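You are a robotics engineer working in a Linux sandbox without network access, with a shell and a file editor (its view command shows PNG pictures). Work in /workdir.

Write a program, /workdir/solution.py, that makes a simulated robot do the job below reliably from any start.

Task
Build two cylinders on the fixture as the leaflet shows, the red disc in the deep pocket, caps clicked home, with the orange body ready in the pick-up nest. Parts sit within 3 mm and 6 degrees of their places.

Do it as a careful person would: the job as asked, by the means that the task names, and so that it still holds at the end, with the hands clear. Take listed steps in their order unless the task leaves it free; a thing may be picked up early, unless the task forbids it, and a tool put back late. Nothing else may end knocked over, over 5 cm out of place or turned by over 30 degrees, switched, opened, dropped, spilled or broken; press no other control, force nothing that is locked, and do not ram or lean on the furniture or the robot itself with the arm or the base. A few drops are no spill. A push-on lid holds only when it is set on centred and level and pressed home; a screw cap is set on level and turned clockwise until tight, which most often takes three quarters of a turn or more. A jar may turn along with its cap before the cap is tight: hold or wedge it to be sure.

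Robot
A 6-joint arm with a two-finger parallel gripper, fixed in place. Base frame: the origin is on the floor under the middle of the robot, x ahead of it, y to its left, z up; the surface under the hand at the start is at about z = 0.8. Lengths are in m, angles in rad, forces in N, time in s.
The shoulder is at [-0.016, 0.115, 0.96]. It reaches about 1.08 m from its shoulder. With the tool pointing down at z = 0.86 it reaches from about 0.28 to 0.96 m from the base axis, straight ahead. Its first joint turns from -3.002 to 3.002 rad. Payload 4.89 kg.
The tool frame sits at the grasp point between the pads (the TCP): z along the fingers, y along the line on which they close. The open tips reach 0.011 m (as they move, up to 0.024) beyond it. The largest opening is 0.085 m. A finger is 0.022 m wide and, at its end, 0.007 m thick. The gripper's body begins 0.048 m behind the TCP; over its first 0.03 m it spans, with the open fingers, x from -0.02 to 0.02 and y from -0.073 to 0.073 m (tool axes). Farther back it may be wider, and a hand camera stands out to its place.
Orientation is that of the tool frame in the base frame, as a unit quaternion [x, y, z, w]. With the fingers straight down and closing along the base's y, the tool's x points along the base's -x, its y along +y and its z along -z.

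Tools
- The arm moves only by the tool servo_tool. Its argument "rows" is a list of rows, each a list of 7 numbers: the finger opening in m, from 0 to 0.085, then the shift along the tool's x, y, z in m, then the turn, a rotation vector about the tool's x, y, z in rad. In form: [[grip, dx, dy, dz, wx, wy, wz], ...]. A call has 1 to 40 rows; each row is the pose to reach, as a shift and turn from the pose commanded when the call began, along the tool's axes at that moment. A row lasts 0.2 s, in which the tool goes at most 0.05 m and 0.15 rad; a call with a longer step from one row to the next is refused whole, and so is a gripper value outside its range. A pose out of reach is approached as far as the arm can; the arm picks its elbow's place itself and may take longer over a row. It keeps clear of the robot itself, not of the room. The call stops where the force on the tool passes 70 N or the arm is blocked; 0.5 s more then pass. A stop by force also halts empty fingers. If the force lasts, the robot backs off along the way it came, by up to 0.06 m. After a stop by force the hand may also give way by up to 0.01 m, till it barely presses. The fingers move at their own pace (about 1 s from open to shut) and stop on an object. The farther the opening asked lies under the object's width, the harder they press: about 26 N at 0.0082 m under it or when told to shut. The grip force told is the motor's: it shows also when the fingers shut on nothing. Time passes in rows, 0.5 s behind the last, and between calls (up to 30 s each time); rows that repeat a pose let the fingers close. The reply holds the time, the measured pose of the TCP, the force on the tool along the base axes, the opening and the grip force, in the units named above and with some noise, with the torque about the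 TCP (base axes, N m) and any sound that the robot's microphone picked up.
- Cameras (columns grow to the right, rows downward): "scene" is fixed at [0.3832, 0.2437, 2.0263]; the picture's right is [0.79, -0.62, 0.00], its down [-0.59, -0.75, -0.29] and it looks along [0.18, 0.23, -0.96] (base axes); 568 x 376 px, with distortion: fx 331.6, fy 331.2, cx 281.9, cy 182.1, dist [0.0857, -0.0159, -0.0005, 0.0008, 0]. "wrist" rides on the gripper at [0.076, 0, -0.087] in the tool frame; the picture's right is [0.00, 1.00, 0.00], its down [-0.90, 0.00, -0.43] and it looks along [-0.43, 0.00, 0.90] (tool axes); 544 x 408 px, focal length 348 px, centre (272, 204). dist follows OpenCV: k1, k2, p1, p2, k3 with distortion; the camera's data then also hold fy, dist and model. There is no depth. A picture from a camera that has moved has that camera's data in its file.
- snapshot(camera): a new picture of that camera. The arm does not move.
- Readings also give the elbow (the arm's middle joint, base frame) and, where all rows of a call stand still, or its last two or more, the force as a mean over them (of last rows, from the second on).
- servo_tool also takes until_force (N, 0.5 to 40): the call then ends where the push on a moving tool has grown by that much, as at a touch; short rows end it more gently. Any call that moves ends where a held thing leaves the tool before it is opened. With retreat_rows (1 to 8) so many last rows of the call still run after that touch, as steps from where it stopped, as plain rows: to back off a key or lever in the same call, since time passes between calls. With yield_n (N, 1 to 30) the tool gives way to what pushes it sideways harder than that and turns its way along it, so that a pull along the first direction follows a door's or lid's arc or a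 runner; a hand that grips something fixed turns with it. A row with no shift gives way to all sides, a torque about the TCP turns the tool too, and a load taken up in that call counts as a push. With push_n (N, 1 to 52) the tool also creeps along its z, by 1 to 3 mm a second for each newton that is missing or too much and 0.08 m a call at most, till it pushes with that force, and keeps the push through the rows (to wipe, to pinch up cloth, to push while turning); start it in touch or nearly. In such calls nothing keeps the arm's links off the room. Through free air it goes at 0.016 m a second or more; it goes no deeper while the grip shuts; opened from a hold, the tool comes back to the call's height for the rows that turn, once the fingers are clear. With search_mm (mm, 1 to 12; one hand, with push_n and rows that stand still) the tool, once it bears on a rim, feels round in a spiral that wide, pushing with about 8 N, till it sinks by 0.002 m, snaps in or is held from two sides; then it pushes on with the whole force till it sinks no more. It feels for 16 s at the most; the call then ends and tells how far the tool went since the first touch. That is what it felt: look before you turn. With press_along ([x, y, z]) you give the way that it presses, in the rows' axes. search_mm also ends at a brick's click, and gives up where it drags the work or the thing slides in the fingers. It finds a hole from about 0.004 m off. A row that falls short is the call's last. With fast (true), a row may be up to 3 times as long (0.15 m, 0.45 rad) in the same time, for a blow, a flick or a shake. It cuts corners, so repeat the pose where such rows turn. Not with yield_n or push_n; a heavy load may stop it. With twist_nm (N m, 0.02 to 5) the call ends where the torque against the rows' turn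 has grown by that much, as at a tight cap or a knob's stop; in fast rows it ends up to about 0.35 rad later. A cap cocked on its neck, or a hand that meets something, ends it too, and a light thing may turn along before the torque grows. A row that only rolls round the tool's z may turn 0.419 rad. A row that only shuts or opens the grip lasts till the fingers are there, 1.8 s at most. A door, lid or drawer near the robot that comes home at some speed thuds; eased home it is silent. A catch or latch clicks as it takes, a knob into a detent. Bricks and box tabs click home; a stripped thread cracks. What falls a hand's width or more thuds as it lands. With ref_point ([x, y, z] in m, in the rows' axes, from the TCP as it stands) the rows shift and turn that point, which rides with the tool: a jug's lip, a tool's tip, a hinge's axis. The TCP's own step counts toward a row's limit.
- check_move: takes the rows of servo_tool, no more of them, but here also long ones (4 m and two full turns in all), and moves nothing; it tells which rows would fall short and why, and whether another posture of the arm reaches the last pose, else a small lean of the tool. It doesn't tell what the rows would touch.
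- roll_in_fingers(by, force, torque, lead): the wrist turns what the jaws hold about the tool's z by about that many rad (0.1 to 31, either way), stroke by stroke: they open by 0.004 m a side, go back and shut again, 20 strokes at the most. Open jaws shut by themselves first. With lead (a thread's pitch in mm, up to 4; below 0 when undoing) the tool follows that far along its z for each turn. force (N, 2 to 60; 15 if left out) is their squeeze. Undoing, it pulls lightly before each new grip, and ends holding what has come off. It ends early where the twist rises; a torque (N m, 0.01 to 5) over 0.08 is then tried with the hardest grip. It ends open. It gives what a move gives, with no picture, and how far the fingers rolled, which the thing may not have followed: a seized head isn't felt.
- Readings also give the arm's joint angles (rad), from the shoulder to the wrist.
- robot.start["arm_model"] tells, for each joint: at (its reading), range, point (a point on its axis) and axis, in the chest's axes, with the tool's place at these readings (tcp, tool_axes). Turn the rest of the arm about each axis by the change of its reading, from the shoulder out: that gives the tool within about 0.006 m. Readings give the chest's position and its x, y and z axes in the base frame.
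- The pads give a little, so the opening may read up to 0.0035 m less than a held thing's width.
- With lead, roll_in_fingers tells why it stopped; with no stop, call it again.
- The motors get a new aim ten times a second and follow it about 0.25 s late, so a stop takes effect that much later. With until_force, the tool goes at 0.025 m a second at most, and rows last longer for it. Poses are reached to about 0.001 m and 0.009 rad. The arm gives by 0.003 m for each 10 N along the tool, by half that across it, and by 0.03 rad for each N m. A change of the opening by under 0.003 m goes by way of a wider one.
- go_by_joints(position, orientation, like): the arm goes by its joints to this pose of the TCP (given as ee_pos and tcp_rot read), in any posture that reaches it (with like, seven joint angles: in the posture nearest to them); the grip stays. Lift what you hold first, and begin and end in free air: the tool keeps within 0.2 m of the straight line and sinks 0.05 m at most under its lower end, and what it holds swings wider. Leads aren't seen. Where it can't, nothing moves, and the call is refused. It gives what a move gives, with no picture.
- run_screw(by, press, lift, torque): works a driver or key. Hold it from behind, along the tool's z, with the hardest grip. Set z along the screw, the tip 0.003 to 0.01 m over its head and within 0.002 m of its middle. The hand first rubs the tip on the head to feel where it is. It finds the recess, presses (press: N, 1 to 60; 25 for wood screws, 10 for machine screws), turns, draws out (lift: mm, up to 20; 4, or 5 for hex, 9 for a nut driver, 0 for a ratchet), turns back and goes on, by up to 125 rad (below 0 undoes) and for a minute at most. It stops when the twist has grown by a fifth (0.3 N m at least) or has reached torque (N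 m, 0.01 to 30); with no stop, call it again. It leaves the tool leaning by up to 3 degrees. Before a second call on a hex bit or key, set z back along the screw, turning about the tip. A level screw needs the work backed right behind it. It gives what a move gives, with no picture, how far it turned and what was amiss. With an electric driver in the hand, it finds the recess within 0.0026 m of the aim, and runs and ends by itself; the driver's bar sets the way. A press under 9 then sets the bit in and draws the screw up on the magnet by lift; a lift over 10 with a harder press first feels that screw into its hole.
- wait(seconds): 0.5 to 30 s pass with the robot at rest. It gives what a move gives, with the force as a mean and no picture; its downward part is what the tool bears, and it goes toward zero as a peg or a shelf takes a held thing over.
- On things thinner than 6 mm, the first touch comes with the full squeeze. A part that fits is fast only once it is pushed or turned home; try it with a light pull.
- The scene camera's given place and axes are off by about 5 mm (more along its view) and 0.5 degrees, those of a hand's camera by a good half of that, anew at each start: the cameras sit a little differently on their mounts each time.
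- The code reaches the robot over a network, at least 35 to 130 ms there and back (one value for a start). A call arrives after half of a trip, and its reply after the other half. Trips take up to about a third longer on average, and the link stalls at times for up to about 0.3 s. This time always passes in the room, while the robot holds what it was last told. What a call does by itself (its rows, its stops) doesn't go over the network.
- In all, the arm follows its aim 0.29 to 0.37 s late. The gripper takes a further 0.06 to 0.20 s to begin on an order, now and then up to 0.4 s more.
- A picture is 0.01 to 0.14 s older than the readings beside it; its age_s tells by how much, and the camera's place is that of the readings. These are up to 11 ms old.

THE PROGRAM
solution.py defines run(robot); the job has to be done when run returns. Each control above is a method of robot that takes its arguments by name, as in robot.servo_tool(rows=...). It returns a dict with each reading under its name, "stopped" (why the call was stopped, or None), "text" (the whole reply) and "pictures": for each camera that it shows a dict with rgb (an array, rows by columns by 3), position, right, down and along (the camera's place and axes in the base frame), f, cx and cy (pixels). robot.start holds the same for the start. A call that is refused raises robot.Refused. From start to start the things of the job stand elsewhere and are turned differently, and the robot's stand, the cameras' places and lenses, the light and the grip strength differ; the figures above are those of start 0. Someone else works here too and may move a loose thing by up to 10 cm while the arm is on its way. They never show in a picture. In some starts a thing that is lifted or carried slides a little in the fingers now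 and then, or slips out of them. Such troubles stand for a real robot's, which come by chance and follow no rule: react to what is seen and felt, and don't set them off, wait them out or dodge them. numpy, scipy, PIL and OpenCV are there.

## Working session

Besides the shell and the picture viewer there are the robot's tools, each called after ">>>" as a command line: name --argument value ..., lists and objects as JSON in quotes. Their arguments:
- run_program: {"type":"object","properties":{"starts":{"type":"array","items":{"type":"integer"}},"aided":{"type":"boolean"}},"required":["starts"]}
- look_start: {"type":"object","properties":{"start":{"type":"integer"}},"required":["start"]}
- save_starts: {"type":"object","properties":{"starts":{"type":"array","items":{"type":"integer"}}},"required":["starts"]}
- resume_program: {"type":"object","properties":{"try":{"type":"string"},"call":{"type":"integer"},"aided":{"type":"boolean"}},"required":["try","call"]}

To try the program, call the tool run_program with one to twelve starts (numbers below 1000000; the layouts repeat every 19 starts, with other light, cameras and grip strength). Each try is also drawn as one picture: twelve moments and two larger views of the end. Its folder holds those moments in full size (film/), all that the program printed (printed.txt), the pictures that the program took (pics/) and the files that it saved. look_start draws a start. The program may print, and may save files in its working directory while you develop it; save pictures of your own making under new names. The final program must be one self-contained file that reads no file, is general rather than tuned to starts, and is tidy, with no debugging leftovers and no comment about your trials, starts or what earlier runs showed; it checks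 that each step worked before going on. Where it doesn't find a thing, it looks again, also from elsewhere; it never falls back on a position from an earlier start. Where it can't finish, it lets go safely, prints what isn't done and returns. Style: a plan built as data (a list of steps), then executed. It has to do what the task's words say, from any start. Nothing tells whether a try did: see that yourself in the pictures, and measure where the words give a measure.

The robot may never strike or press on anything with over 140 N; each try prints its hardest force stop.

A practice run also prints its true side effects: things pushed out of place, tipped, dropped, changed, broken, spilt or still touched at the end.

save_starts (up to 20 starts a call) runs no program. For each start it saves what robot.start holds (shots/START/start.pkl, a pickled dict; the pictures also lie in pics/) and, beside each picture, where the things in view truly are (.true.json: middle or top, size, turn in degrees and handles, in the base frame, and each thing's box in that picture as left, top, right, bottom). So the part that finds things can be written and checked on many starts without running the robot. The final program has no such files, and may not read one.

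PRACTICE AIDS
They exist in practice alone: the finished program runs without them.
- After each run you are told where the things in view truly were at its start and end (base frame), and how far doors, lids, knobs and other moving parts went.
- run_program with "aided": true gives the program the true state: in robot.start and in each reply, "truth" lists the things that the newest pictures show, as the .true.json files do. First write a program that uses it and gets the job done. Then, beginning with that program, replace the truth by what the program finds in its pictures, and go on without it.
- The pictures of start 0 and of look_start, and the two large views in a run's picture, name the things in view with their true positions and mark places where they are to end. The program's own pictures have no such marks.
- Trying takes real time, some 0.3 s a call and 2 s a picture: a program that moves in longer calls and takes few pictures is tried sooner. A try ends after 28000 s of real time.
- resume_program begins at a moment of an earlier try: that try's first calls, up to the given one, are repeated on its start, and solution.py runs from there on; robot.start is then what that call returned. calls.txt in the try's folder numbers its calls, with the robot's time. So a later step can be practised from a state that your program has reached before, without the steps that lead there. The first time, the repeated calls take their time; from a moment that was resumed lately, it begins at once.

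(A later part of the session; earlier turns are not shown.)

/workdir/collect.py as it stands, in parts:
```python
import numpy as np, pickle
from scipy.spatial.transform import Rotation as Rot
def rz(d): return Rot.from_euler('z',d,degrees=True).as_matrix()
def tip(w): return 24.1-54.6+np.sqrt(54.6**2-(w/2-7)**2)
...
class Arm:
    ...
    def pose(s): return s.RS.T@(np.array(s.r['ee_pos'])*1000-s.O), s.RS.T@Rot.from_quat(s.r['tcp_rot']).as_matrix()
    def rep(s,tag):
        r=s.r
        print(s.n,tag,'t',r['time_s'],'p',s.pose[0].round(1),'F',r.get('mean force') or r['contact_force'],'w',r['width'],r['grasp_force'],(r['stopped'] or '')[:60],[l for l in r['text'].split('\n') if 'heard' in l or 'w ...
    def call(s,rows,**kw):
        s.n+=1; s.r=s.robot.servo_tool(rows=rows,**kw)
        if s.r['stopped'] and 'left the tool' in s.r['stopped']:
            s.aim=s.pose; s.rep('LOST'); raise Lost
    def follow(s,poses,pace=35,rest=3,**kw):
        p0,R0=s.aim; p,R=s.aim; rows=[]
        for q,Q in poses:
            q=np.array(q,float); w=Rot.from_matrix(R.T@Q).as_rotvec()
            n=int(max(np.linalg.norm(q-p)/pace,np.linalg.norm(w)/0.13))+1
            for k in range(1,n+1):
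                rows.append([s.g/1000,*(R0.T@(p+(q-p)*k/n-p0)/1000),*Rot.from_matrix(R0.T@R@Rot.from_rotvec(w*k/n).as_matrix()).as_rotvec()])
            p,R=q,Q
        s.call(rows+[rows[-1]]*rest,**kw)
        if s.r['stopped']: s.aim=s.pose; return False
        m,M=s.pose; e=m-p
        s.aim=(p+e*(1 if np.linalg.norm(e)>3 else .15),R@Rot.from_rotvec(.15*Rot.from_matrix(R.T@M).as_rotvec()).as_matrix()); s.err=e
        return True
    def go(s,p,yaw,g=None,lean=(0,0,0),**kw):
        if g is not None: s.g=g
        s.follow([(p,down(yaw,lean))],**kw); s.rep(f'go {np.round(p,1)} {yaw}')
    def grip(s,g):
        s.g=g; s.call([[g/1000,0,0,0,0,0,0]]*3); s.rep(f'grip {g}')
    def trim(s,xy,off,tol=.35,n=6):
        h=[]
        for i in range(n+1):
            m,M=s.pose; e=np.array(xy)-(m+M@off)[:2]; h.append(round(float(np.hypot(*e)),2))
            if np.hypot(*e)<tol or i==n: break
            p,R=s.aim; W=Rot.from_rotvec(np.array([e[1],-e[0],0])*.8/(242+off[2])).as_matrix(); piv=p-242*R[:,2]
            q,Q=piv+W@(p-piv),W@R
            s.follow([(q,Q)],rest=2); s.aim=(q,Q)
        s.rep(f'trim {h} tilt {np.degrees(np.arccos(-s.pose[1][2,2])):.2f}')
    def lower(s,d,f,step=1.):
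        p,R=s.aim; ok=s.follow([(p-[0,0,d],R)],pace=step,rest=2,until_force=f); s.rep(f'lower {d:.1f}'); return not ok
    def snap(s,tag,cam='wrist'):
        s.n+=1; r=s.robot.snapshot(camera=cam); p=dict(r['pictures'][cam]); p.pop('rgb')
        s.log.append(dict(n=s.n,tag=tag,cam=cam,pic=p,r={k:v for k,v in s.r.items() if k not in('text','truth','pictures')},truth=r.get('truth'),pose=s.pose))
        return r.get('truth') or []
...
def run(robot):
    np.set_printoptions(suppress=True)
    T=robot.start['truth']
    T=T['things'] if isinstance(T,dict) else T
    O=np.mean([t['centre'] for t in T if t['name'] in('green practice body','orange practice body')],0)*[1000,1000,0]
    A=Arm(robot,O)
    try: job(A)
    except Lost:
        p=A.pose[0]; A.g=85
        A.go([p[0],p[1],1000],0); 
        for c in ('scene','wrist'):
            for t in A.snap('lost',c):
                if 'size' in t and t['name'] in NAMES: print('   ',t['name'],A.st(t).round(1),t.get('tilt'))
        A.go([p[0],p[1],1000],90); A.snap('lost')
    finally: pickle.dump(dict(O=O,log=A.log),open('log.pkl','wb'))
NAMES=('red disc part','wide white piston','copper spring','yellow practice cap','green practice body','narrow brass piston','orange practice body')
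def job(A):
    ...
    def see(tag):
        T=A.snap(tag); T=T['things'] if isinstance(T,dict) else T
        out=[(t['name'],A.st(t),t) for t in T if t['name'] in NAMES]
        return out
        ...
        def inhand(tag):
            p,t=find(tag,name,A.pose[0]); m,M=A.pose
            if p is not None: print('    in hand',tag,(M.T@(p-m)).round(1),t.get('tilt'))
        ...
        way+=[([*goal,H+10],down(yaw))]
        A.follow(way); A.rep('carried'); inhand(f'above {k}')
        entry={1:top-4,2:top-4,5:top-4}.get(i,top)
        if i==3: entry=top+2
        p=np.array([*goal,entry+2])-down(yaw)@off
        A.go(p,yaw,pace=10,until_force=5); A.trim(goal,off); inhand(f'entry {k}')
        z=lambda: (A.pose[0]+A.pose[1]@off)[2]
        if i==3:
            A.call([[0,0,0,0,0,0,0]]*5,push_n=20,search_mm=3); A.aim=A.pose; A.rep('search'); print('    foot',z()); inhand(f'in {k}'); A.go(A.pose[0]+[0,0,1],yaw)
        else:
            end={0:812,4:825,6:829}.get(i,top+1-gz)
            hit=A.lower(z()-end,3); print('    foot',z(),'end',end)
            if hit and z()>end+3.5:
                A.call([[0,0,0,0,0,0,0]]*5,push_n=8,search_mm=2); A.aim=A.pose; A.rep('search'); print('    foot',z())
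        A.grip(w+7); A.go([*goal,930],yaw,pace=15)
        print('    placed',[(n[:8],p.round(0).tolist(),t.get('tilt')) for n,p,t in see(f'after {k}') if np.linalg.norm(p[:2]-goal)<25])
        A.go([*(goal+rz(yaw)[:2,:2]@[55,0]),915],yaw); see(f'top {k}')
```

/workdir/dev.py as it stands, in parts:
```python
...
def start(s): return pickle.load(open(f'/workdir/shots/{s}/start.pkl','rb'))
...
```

```bash
cd /workdir && cut -c1-130 runs/011_start15/printed.txt | head -100
```

```text
  err [-0.1  1.8 -0.1] [ 2.  1. -2.] [0.087, 0.321, 0.0, 1.758, 2.08, 1.569, 0.876]
1 go [ 54.8   0.  930. ] 0 t 3.5 p [ 54.7   1.8 929.9] F [0.62, -0.33, -0.47] w 0.0853 0.2  
  err [-0.2  1.8 -0.1] [ 2.  1. -2.] [0.089, 0.321, 0.0, 1.758, 2.08, 1.569, 0.876]
  err [1.6 0.6 3.5] [ 2.  1. -2.] [0.44, 0.62, 0.0, 1.292, 1.911, 1.571, 1.227]
3 go [-98 192 930] 0 t 8.0 p [-96.4 192.6 933.5] F [0.34, 0.55, 0.21] w 0.0853 0.1  
  err [1.6 0.6 3.5] [ 2.  1. -2.] [0.44, 0.618, 0.0, 1.292, 1.913, 1.571, 1.227]
  err [0.1 0.2 2. ] [ 2.  1. -2.] [0.442, 0.646, 0.0, 1.333, 1.981, 1.571, 1.229]
5 go [-98 192 900] 0 t 11.5 p [-97.9 192.2 902. ] F [0.25, 0.17, -0.05] w 0.0853 0.1  
  err [-0.1 -0.5  1. ] [ 3.  0. -2.] [0.442, 0.644, 0.0, 1.339, 1.984, 1.571, 1.229]
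  err [-0.1  0.2  0.8] [ 1.  1. -2.] [0.442, 0.646, 0.0, 1.335, 1.983, 1.571, 1.229]
  err [-0.3  0.4 -0. ] [ 2.  1. -2.] [0.442, 0.648, 0.0, 1.335, 1.984, 1.571, 1.229]
  err [ 0.3 -0.4  0.7] [ 3.  2. -2.] [0.44, 0.644, 0.0, 1.339, 1.984, 1.569, 1.227]
  err [-0.3 -0.6  0.6] [ 1.  0. -2.] [0.442, 0.644, 0.0, 1.339, 1.984, 1.571, 1.229]
  err [ 0.4 -0.3  0.4] [-0.  2. -2.] [0.442, 0.648, 0.0, 1.335, 1.983, 1.571, 1.229]
11 trim [0.27, 0.62, 0.47, 0.42, 0.82, 0.65, 0.63] tilt 0.11 t 19.8 p [-97.4 192.1 900.4] F [-0.11, -0.06, -0.02] w 0.0853 0.0  
  err [-1.   3.1  1.1] [ 2.  1. -2.] [0.314, 0.215, 0.0, 1.897, 2.114, 1.571, 1.101]
12 go [-92.1   0.  930. ] 0 t 22.4 p [-93.1   3.1 931.1] F [-0.38, -0.44, 0.13] w 0.0853 0.1  
  err [-0.9  3.2  1.1] [ 2.  1. -2.] [0.314, 0.215, 0.0, 1.897, 2.114, 1.569, 1.101]
  err [-1.9 -1.6 -3.2] [ 2.  1. -2.] [0.443, 0.618, 0.0, 1.311, 1.93, 1.571, 1.23]
14 go [-98 192 930] 0 t 26.3 p [-99.9 190.4 926.8] F [0.54, 0.16, 0.41] w 0.0853 0.0  
  err [-1.8 -1.6 -3.2] [ 2.  1. -2.] [0.443, 0.618, 0.0, 1.311, 1.93, 1.571, 1.23]
  err [-0.9 -1.8  0.4] [ 2.  1. -2.] [0.442, 0.642, 0.0, 1.344, 1.988, 1.571, 1.229]
16 go [-98 192 900] 0 t 29.9 p [-98.9 190.2 900.4] F [0.28, -0.08, 0.03] w 0.0853 0.1  
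  err [-0.1 -1.2  1.3] [-3.  3. -2.] [0.442, 0.646, 0.0, 1.335, 1.981, 1.571, 1.229]
  err [-0.7 -0.3  0.6] [-3.  2. -2.] [0.443, 0.648, 0.0, 1.333, 1.983, 1.571, 1.23]
  err [-0.1  0.4  0.7] [-0.  3. -2.] [0.442, 0.648, 0.0, 1.332, 1.981, 1.571, 1.229]
  err [0.1 1.1 0.7] [ 3.  2. -2.] [0.442, 0.648, 0.0, 1.332, 1.981, 1.571, 1.229]
  err [-0.9 -0.1  0.9] [ 5.  1. -2.] [0.442, 0.644, 0.0, 1.34, 1.984, 1.571, 1.229]
  err [-1.3  0.2  0.5] [ 3.  3. -2.] [0.442, 0.646, 0.0, 1.337, 1.983, 1.571, 1.229]
22 trim [1.94, 0.55, 1.06, 1.03, 1.03, 1.25, 0.67] tilt 0.11 t 38.2 p [-98.6 192.  900.5] F [0.08, 0.22, -0.03] w 0.0853 0.0  
  err [-0.7 -2.4  1.6] [ 2.  1. -2.] [0.471, 0.173, 0.0, 1.948, 2.122, 1.571, 1.258]
23 go [-183.6    0.   930. ] 0 t 41.0 p [-184.3   -2.4  931.6] F [-0.52, -0.13, 0.2] w 0.0853 0.0  
  err [-0.6 -2.3  1.5] [ 2.  1. -2.] [0.471, 0.175, 0.0, 1.948, 2.122, 1.571, 1.258]
  err [-2.7 -0.7 -1.6] [ 2.  1. -2.] [0.445, 0.618, 0.0, 1.306, 1.925, 1.569, 1.232]
25 go [-98 192 930] 0 t 45.2 p [-100.7  191.3  928.4] F [0.55, 0.25, 0.18] w 0.0853 0.0  
  err [-2.8 -0.7 -1.5] [ 2.  1. -2.] [0.445, 0.618, 0.0, 1.307, 1.925, 1.571, 1.232]
  err [-1.4  0.6 -0.3] [ 2.  1. -2.] [0.443, 0.648, 0.0, 1.337, 1.984, 1.571, 1.23]
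27 go [-98 192 900] 0 t 48.9 p [-99.4 192.6 899.7] F [-0.45, -0.03, -0.24] w 0.0853 0.0  
  err [-1.7 -0.2 -0.1] [ 4.  5. -2.] [0.442, 0.646, 0.0, 1.34, 1.986, 1.571, 1.229]
  err [-1.2 -0.7 -0.2] [-0. -3. -0.] [0.443, 0.646, 0.0, 1.34, 1.988, 1.578, 1.23]
  err [-0.6 -0.3 -0.1] [-3. -4. -0.] [0.443, 0.648, 0.0, 1.337, 1.986, 1.578, 1.23]
  err [-1.2 -1.  -1.2] [ 0.  3. -2.] [0.442, 0.646, 0.0, 1.34, 1.988, 1.569, 1.229]
  err [-0.8 -0.5 -1.2] [-1.  5. -2.] [0.442, 0.649, 0.0, 1.337, 1.986, 1.571, 1.229]
  err [-0.7 -0.2 -1.2] [-0.  4. -2.] [0.442, 0.649, 0.0, 1.337, 1.986, 1.571, 1.229]
33 trim [1.59, 0.95, 0.97, 0.85, 0.95, 0.46, 0.37] tilt 0.11 t 57.1 p [-97.8 192.3 898.8] F [0.25, -0.08, -0.34] w 0.0853 0.1  
  err [-1.4  0.4  2.1] [ 2.  1. -2.] [0.494, 0.178, 0.0, 1.941, 2.121, 1.571, 1.281]
34 go [-193.4    0.   930. ] 0 t 59.9 p [-194.8    0.4  932.1] F [-0.59, -0.34, -0.31] w 0.0853 0.0  
  err [-1.4  0.4  2.1] [ 2.  1. -2.] [0.494, 0.178, 0.0, 1.941, 2.121, 1.571, 1.281]
  err [-0.9 -1.9  1.5] [ 2.  1. -2.] [0.442, 0.614, 0.0, 1.306, 1.92, 1.569, 1.229]
36 go [-98 192 930] 0 t 64.1 p [-98.9 190.1 931.5] F [0.7, 0.07, 0.13] w 0.0853 0.1  
  err [-0.9 -1.9  1.6] [ 2.  1. -2.] [0.442, 0.614, 0.0, 1.306, 1.92, 1.571, 1.229]
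  err [ 0.3 -1.4 -0.5] [ 2.  1. -2.] [0.44, 0.644, 0.0, 1.342, 1.988, 1.571, 1.227]
38 go [-98 192 900] 0 t 67.7 p [-97.7 190.6 899.5] F [-0.05, 0.2, 0.05] w 0.0853 0.0  
  err [-0.3 -1.2 -0.4] [-2. -0. -2.] [0.442, 0.646, 0.0, 1.339, 1.986, 1.571, 1.229]
  err [-0.8 -0.5  0.6] [-3.  2. -2.] [0.442, 0.648, 0.0, 1.333, 1.983, 1.571, 1.229]
  err [ 0.  -0.1 -0.4] [-1.  3. -2.] [0.442, 0.649, 0.0, 1.335, 1.984, 1.571, 1.229]
  err [-0.8 -0.6 -0.3] [ 1.  2. -2.] [0.442, 0.646, 0.0, 1.339, 1.986, 1.571, 1.229]
  err [-0.5 -0.1 -0.4] [ 0.  3. -2.] [0.442, 0.648, 0.0, 1.335, 1.984, 1.571, 1.229]
  err [-0.3 -0.9 -0.4] [ 1.  3. -2.] [0.442, 0.646, 0.0, 1.34, 1.986, 1.571, 1.229]
44 trim [1.42, 0.62, 0.9, 0.85, 0.67, 0.4, 0.7] tilt 0.11 t 76.0 p [-97.8 191.3 899.6] F [0.06, -0.26, -0.08] w 0.0853 0.1  
  err [-0.1 -0.1  0.5] [ 2.  1. -2.] [-0.002, 0.393, 0.0, 1.655, 2.047, 1.569, 0.785]
45 go [125.3   0.  930. ] 0 t 79.2 p [125.2  -0.1 930.5] F [-0.16, -0.33, -0.01] w 0.0853 0.1  
  err [-0.1 -0.1  0.5] [ 2.  1. -2.] [-0.002, 0.393, 0.0, 1.655, 2.047, 1.569, 0.785]
  err [ 0.1 -0.3  3.4] [ 2.  1. -2.] [0.442, 0.616, 0.0, 1.297, 1.913, 1.571, 1.229]
47 go [-98 192 930] 0 t 83.8 p [-97.9 191.7 933.4] F [-0.09, 0.56, 0.25] w 0.0853 0.1  
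  err [ 0.3 -0.4  3.4] [ 2.  1. -2.] [0.442, 0.616, 0.0, 1.297, 1.915, 1.571, 1.229]
  err [0.3 0.5 0.1] [ 2.  1. -2.] [0.442, 0.648, 0.0, 1.333, 1.983, 1.571, 1.229]
49 go [-98 192 900] 0 t 87.3 p [-97.7 192.5 900.1] F [0.11, 0.11, -0.27] w 0.0853 0.1  
  err [0.6 1.  0.2] [ 4. -0. -2.] [0.442, 0.648, 0.0, 1.333, 1.983, 1.571, 1.229]
  err [0.7 0.6 0.3] [ 5. -1. -2.] [0.442, 0.646, 0.0, 1.337, 1.984, 1.571, 1.229]
  err [-0.1  0.4  0.5] [ 5. -2. -2.] [0.442, 0.646, 0.0, 1.337, 1.984, 1.571, 1.229]
  err [-0.6  0.3  0.5] [ 4.  0. -2.] [0.442, 0.646, 0.0, 1.337, 1.984, 1.571, 1.229]
  err [-0.3  0.2  0.1] [ 4.  3. -2.] [0.442, 0.646, 0.0, 1.337, 1.984, 1.571, 1.229]
  err [-0.2  0.1  0.1] [ 3.  2. -2.] [0.442, 0.646, 0.0, 1.337, 1.984, 1.571, 1.229]
55 trim [0.68, 0.68, 0.31, 0.76, 0.76, 0.21, 0.21] tilt 0.11 t 95.6 p [-97.9 191.8 900.1] F [0.06, 0.12, 0.04] w 0.0853 0.1  
  err [ 0.7 -2.2  1.5] [ 2.  1. -2.] [-0.049, 0.438, 0.0, 1.587, 2.025, 1.569, 0.738]
56 go [165.1   0.  930. ] 0 t 99.0 p [165.8  -2.2 931.5] F [0.19, -0.36, -0.09] w 0.0853 0.0  
  err [ 0.6 -2.1  1.5] [ 2.  1. -2.] [-0.049, 0.438, 0.0, 1.587, 2.025, 1.569, 0.738]
  err [-0.2 -0.3  0.4] [ 2.  1. -2.] [0.442, 0.618, 0.0, 1.3, 1.92, 1.571, 1.229]
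58 go [-98 192 930] 0 t 103.8 p [-98.2 191.7 930.4] F [-0.09, 0.45, 0.06] w 0.0853 0.1  
  err [-0.3 -0.4  0.4] [ 2.  1. -2.] [0.442, 0.618, 0.0, 1.302, 1.92, 1.571, 1.229]
  err [-0.4 -0.1  0. ] [ 2.  1. -2.] [0.442, 0.646, 0.0, 1.337, 1.984, 1.571, 1.229]
60 go [-98 192 900] 0 t 107.4 p [-98.4 191.9 900. ] F [0.24, 0.09, 0.05] w 0.0853 0.0  
  err [-0.9 -1.2 -0.1] [ 2.  2. -2.] [0.442, 0.644, 0.0, 1.342, 1.986, 1.571, 1.229]
  err [-0.1 -0.   1.1] [-2.  4. -2.] [0.442, 0.648, 0.0, 1.332, 1.981, 1.571, 1.229]
  err [-0.5 -0.5  0.2] [ 1.  2. -2.] [0.442, 0.646, 0.0, 1.337, 1.984, 1.571, 1.229]
  err [-0.7 -0.7  0.2] [ 0.  3. -2.] [0.442, 0.646, 0.0, 1.337, 1.984, 1.571, 1.229]
  err [-0.6  0.4  0.1] [-1.  3. -2.] [0.442, 0.649, 0.0, 1.333, 1.983, 1.571, 1.229]
  err [-0.5  1.   0.1] [ 2.  3. -2.] [0.442, 0.649, 0.0, 1.333, 1.983, 1.571, 1.229]
66 trim [0.45, 1.31, 1.07, 0.35, 0.35, 1.03, 0.96] tilt 0.11 t 115.7 p [-97.9 192.9 900.1] F [0.1, -0.04, -0.19] w 0.0853 0.1  
  err [-0.9 -3.3 -0.7] [ 2.  1. -2.] [0.099, 0.302, 0.0, 1.789, 2.091, 1.569, 0.887]
67 go [ 42.7   0.  930. ] 0 t 118.5 p [ 41.7  -3.3 929.3] F [-0.25, -0.57, 0.12] w 0.0853 0.0  
  err [-0.9 -3.2 -0.7] [ 2.  1. -2.] [0.099, 0.302, 0.0, 1.789, 2.091, 1.569, 0.887]
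  err [-0.3  0.5  4.4] [ 2.  1. -2.] [0.442, 0.618, 0.0, 1.293, 1.911, 1.571, 1.229]
69 go [-98 192 930] 0 t 122.6 p [-98.3 192.5 934.4] F [0.3, 0.49, 0.1] w 0.0853 0.1  
  err [-0.3  0.5  4.4] [ 2.  1. -2.] [0.443, 0.618, 0.0, 1.293, 1.911, 1.571, 1.23]
  err [ 0.1 -0.9  1.5] [ 2.  1. -2.] [0.442, 0.644, 0.0, 1.339, 1.983, 1.571, 1.229]
71 go [-98 192 900] 0 t 126.2 p [-97.9 191.1 901.5] F [-0.32, 0.59, 0.07] w 0.0853 0.2  
  err [ 0.4 -0.3  0.4] [-1.  0. -2.] [0.442, 0.648, 0.0, 1.335, 1.983, 1.571, 1.229]
  err [-0.5 -0.1  0.5] [ 0. -0. -2.] [0.443, 0.648, 0.0, 1.335, 1.983, 1.571, 1.23]
```

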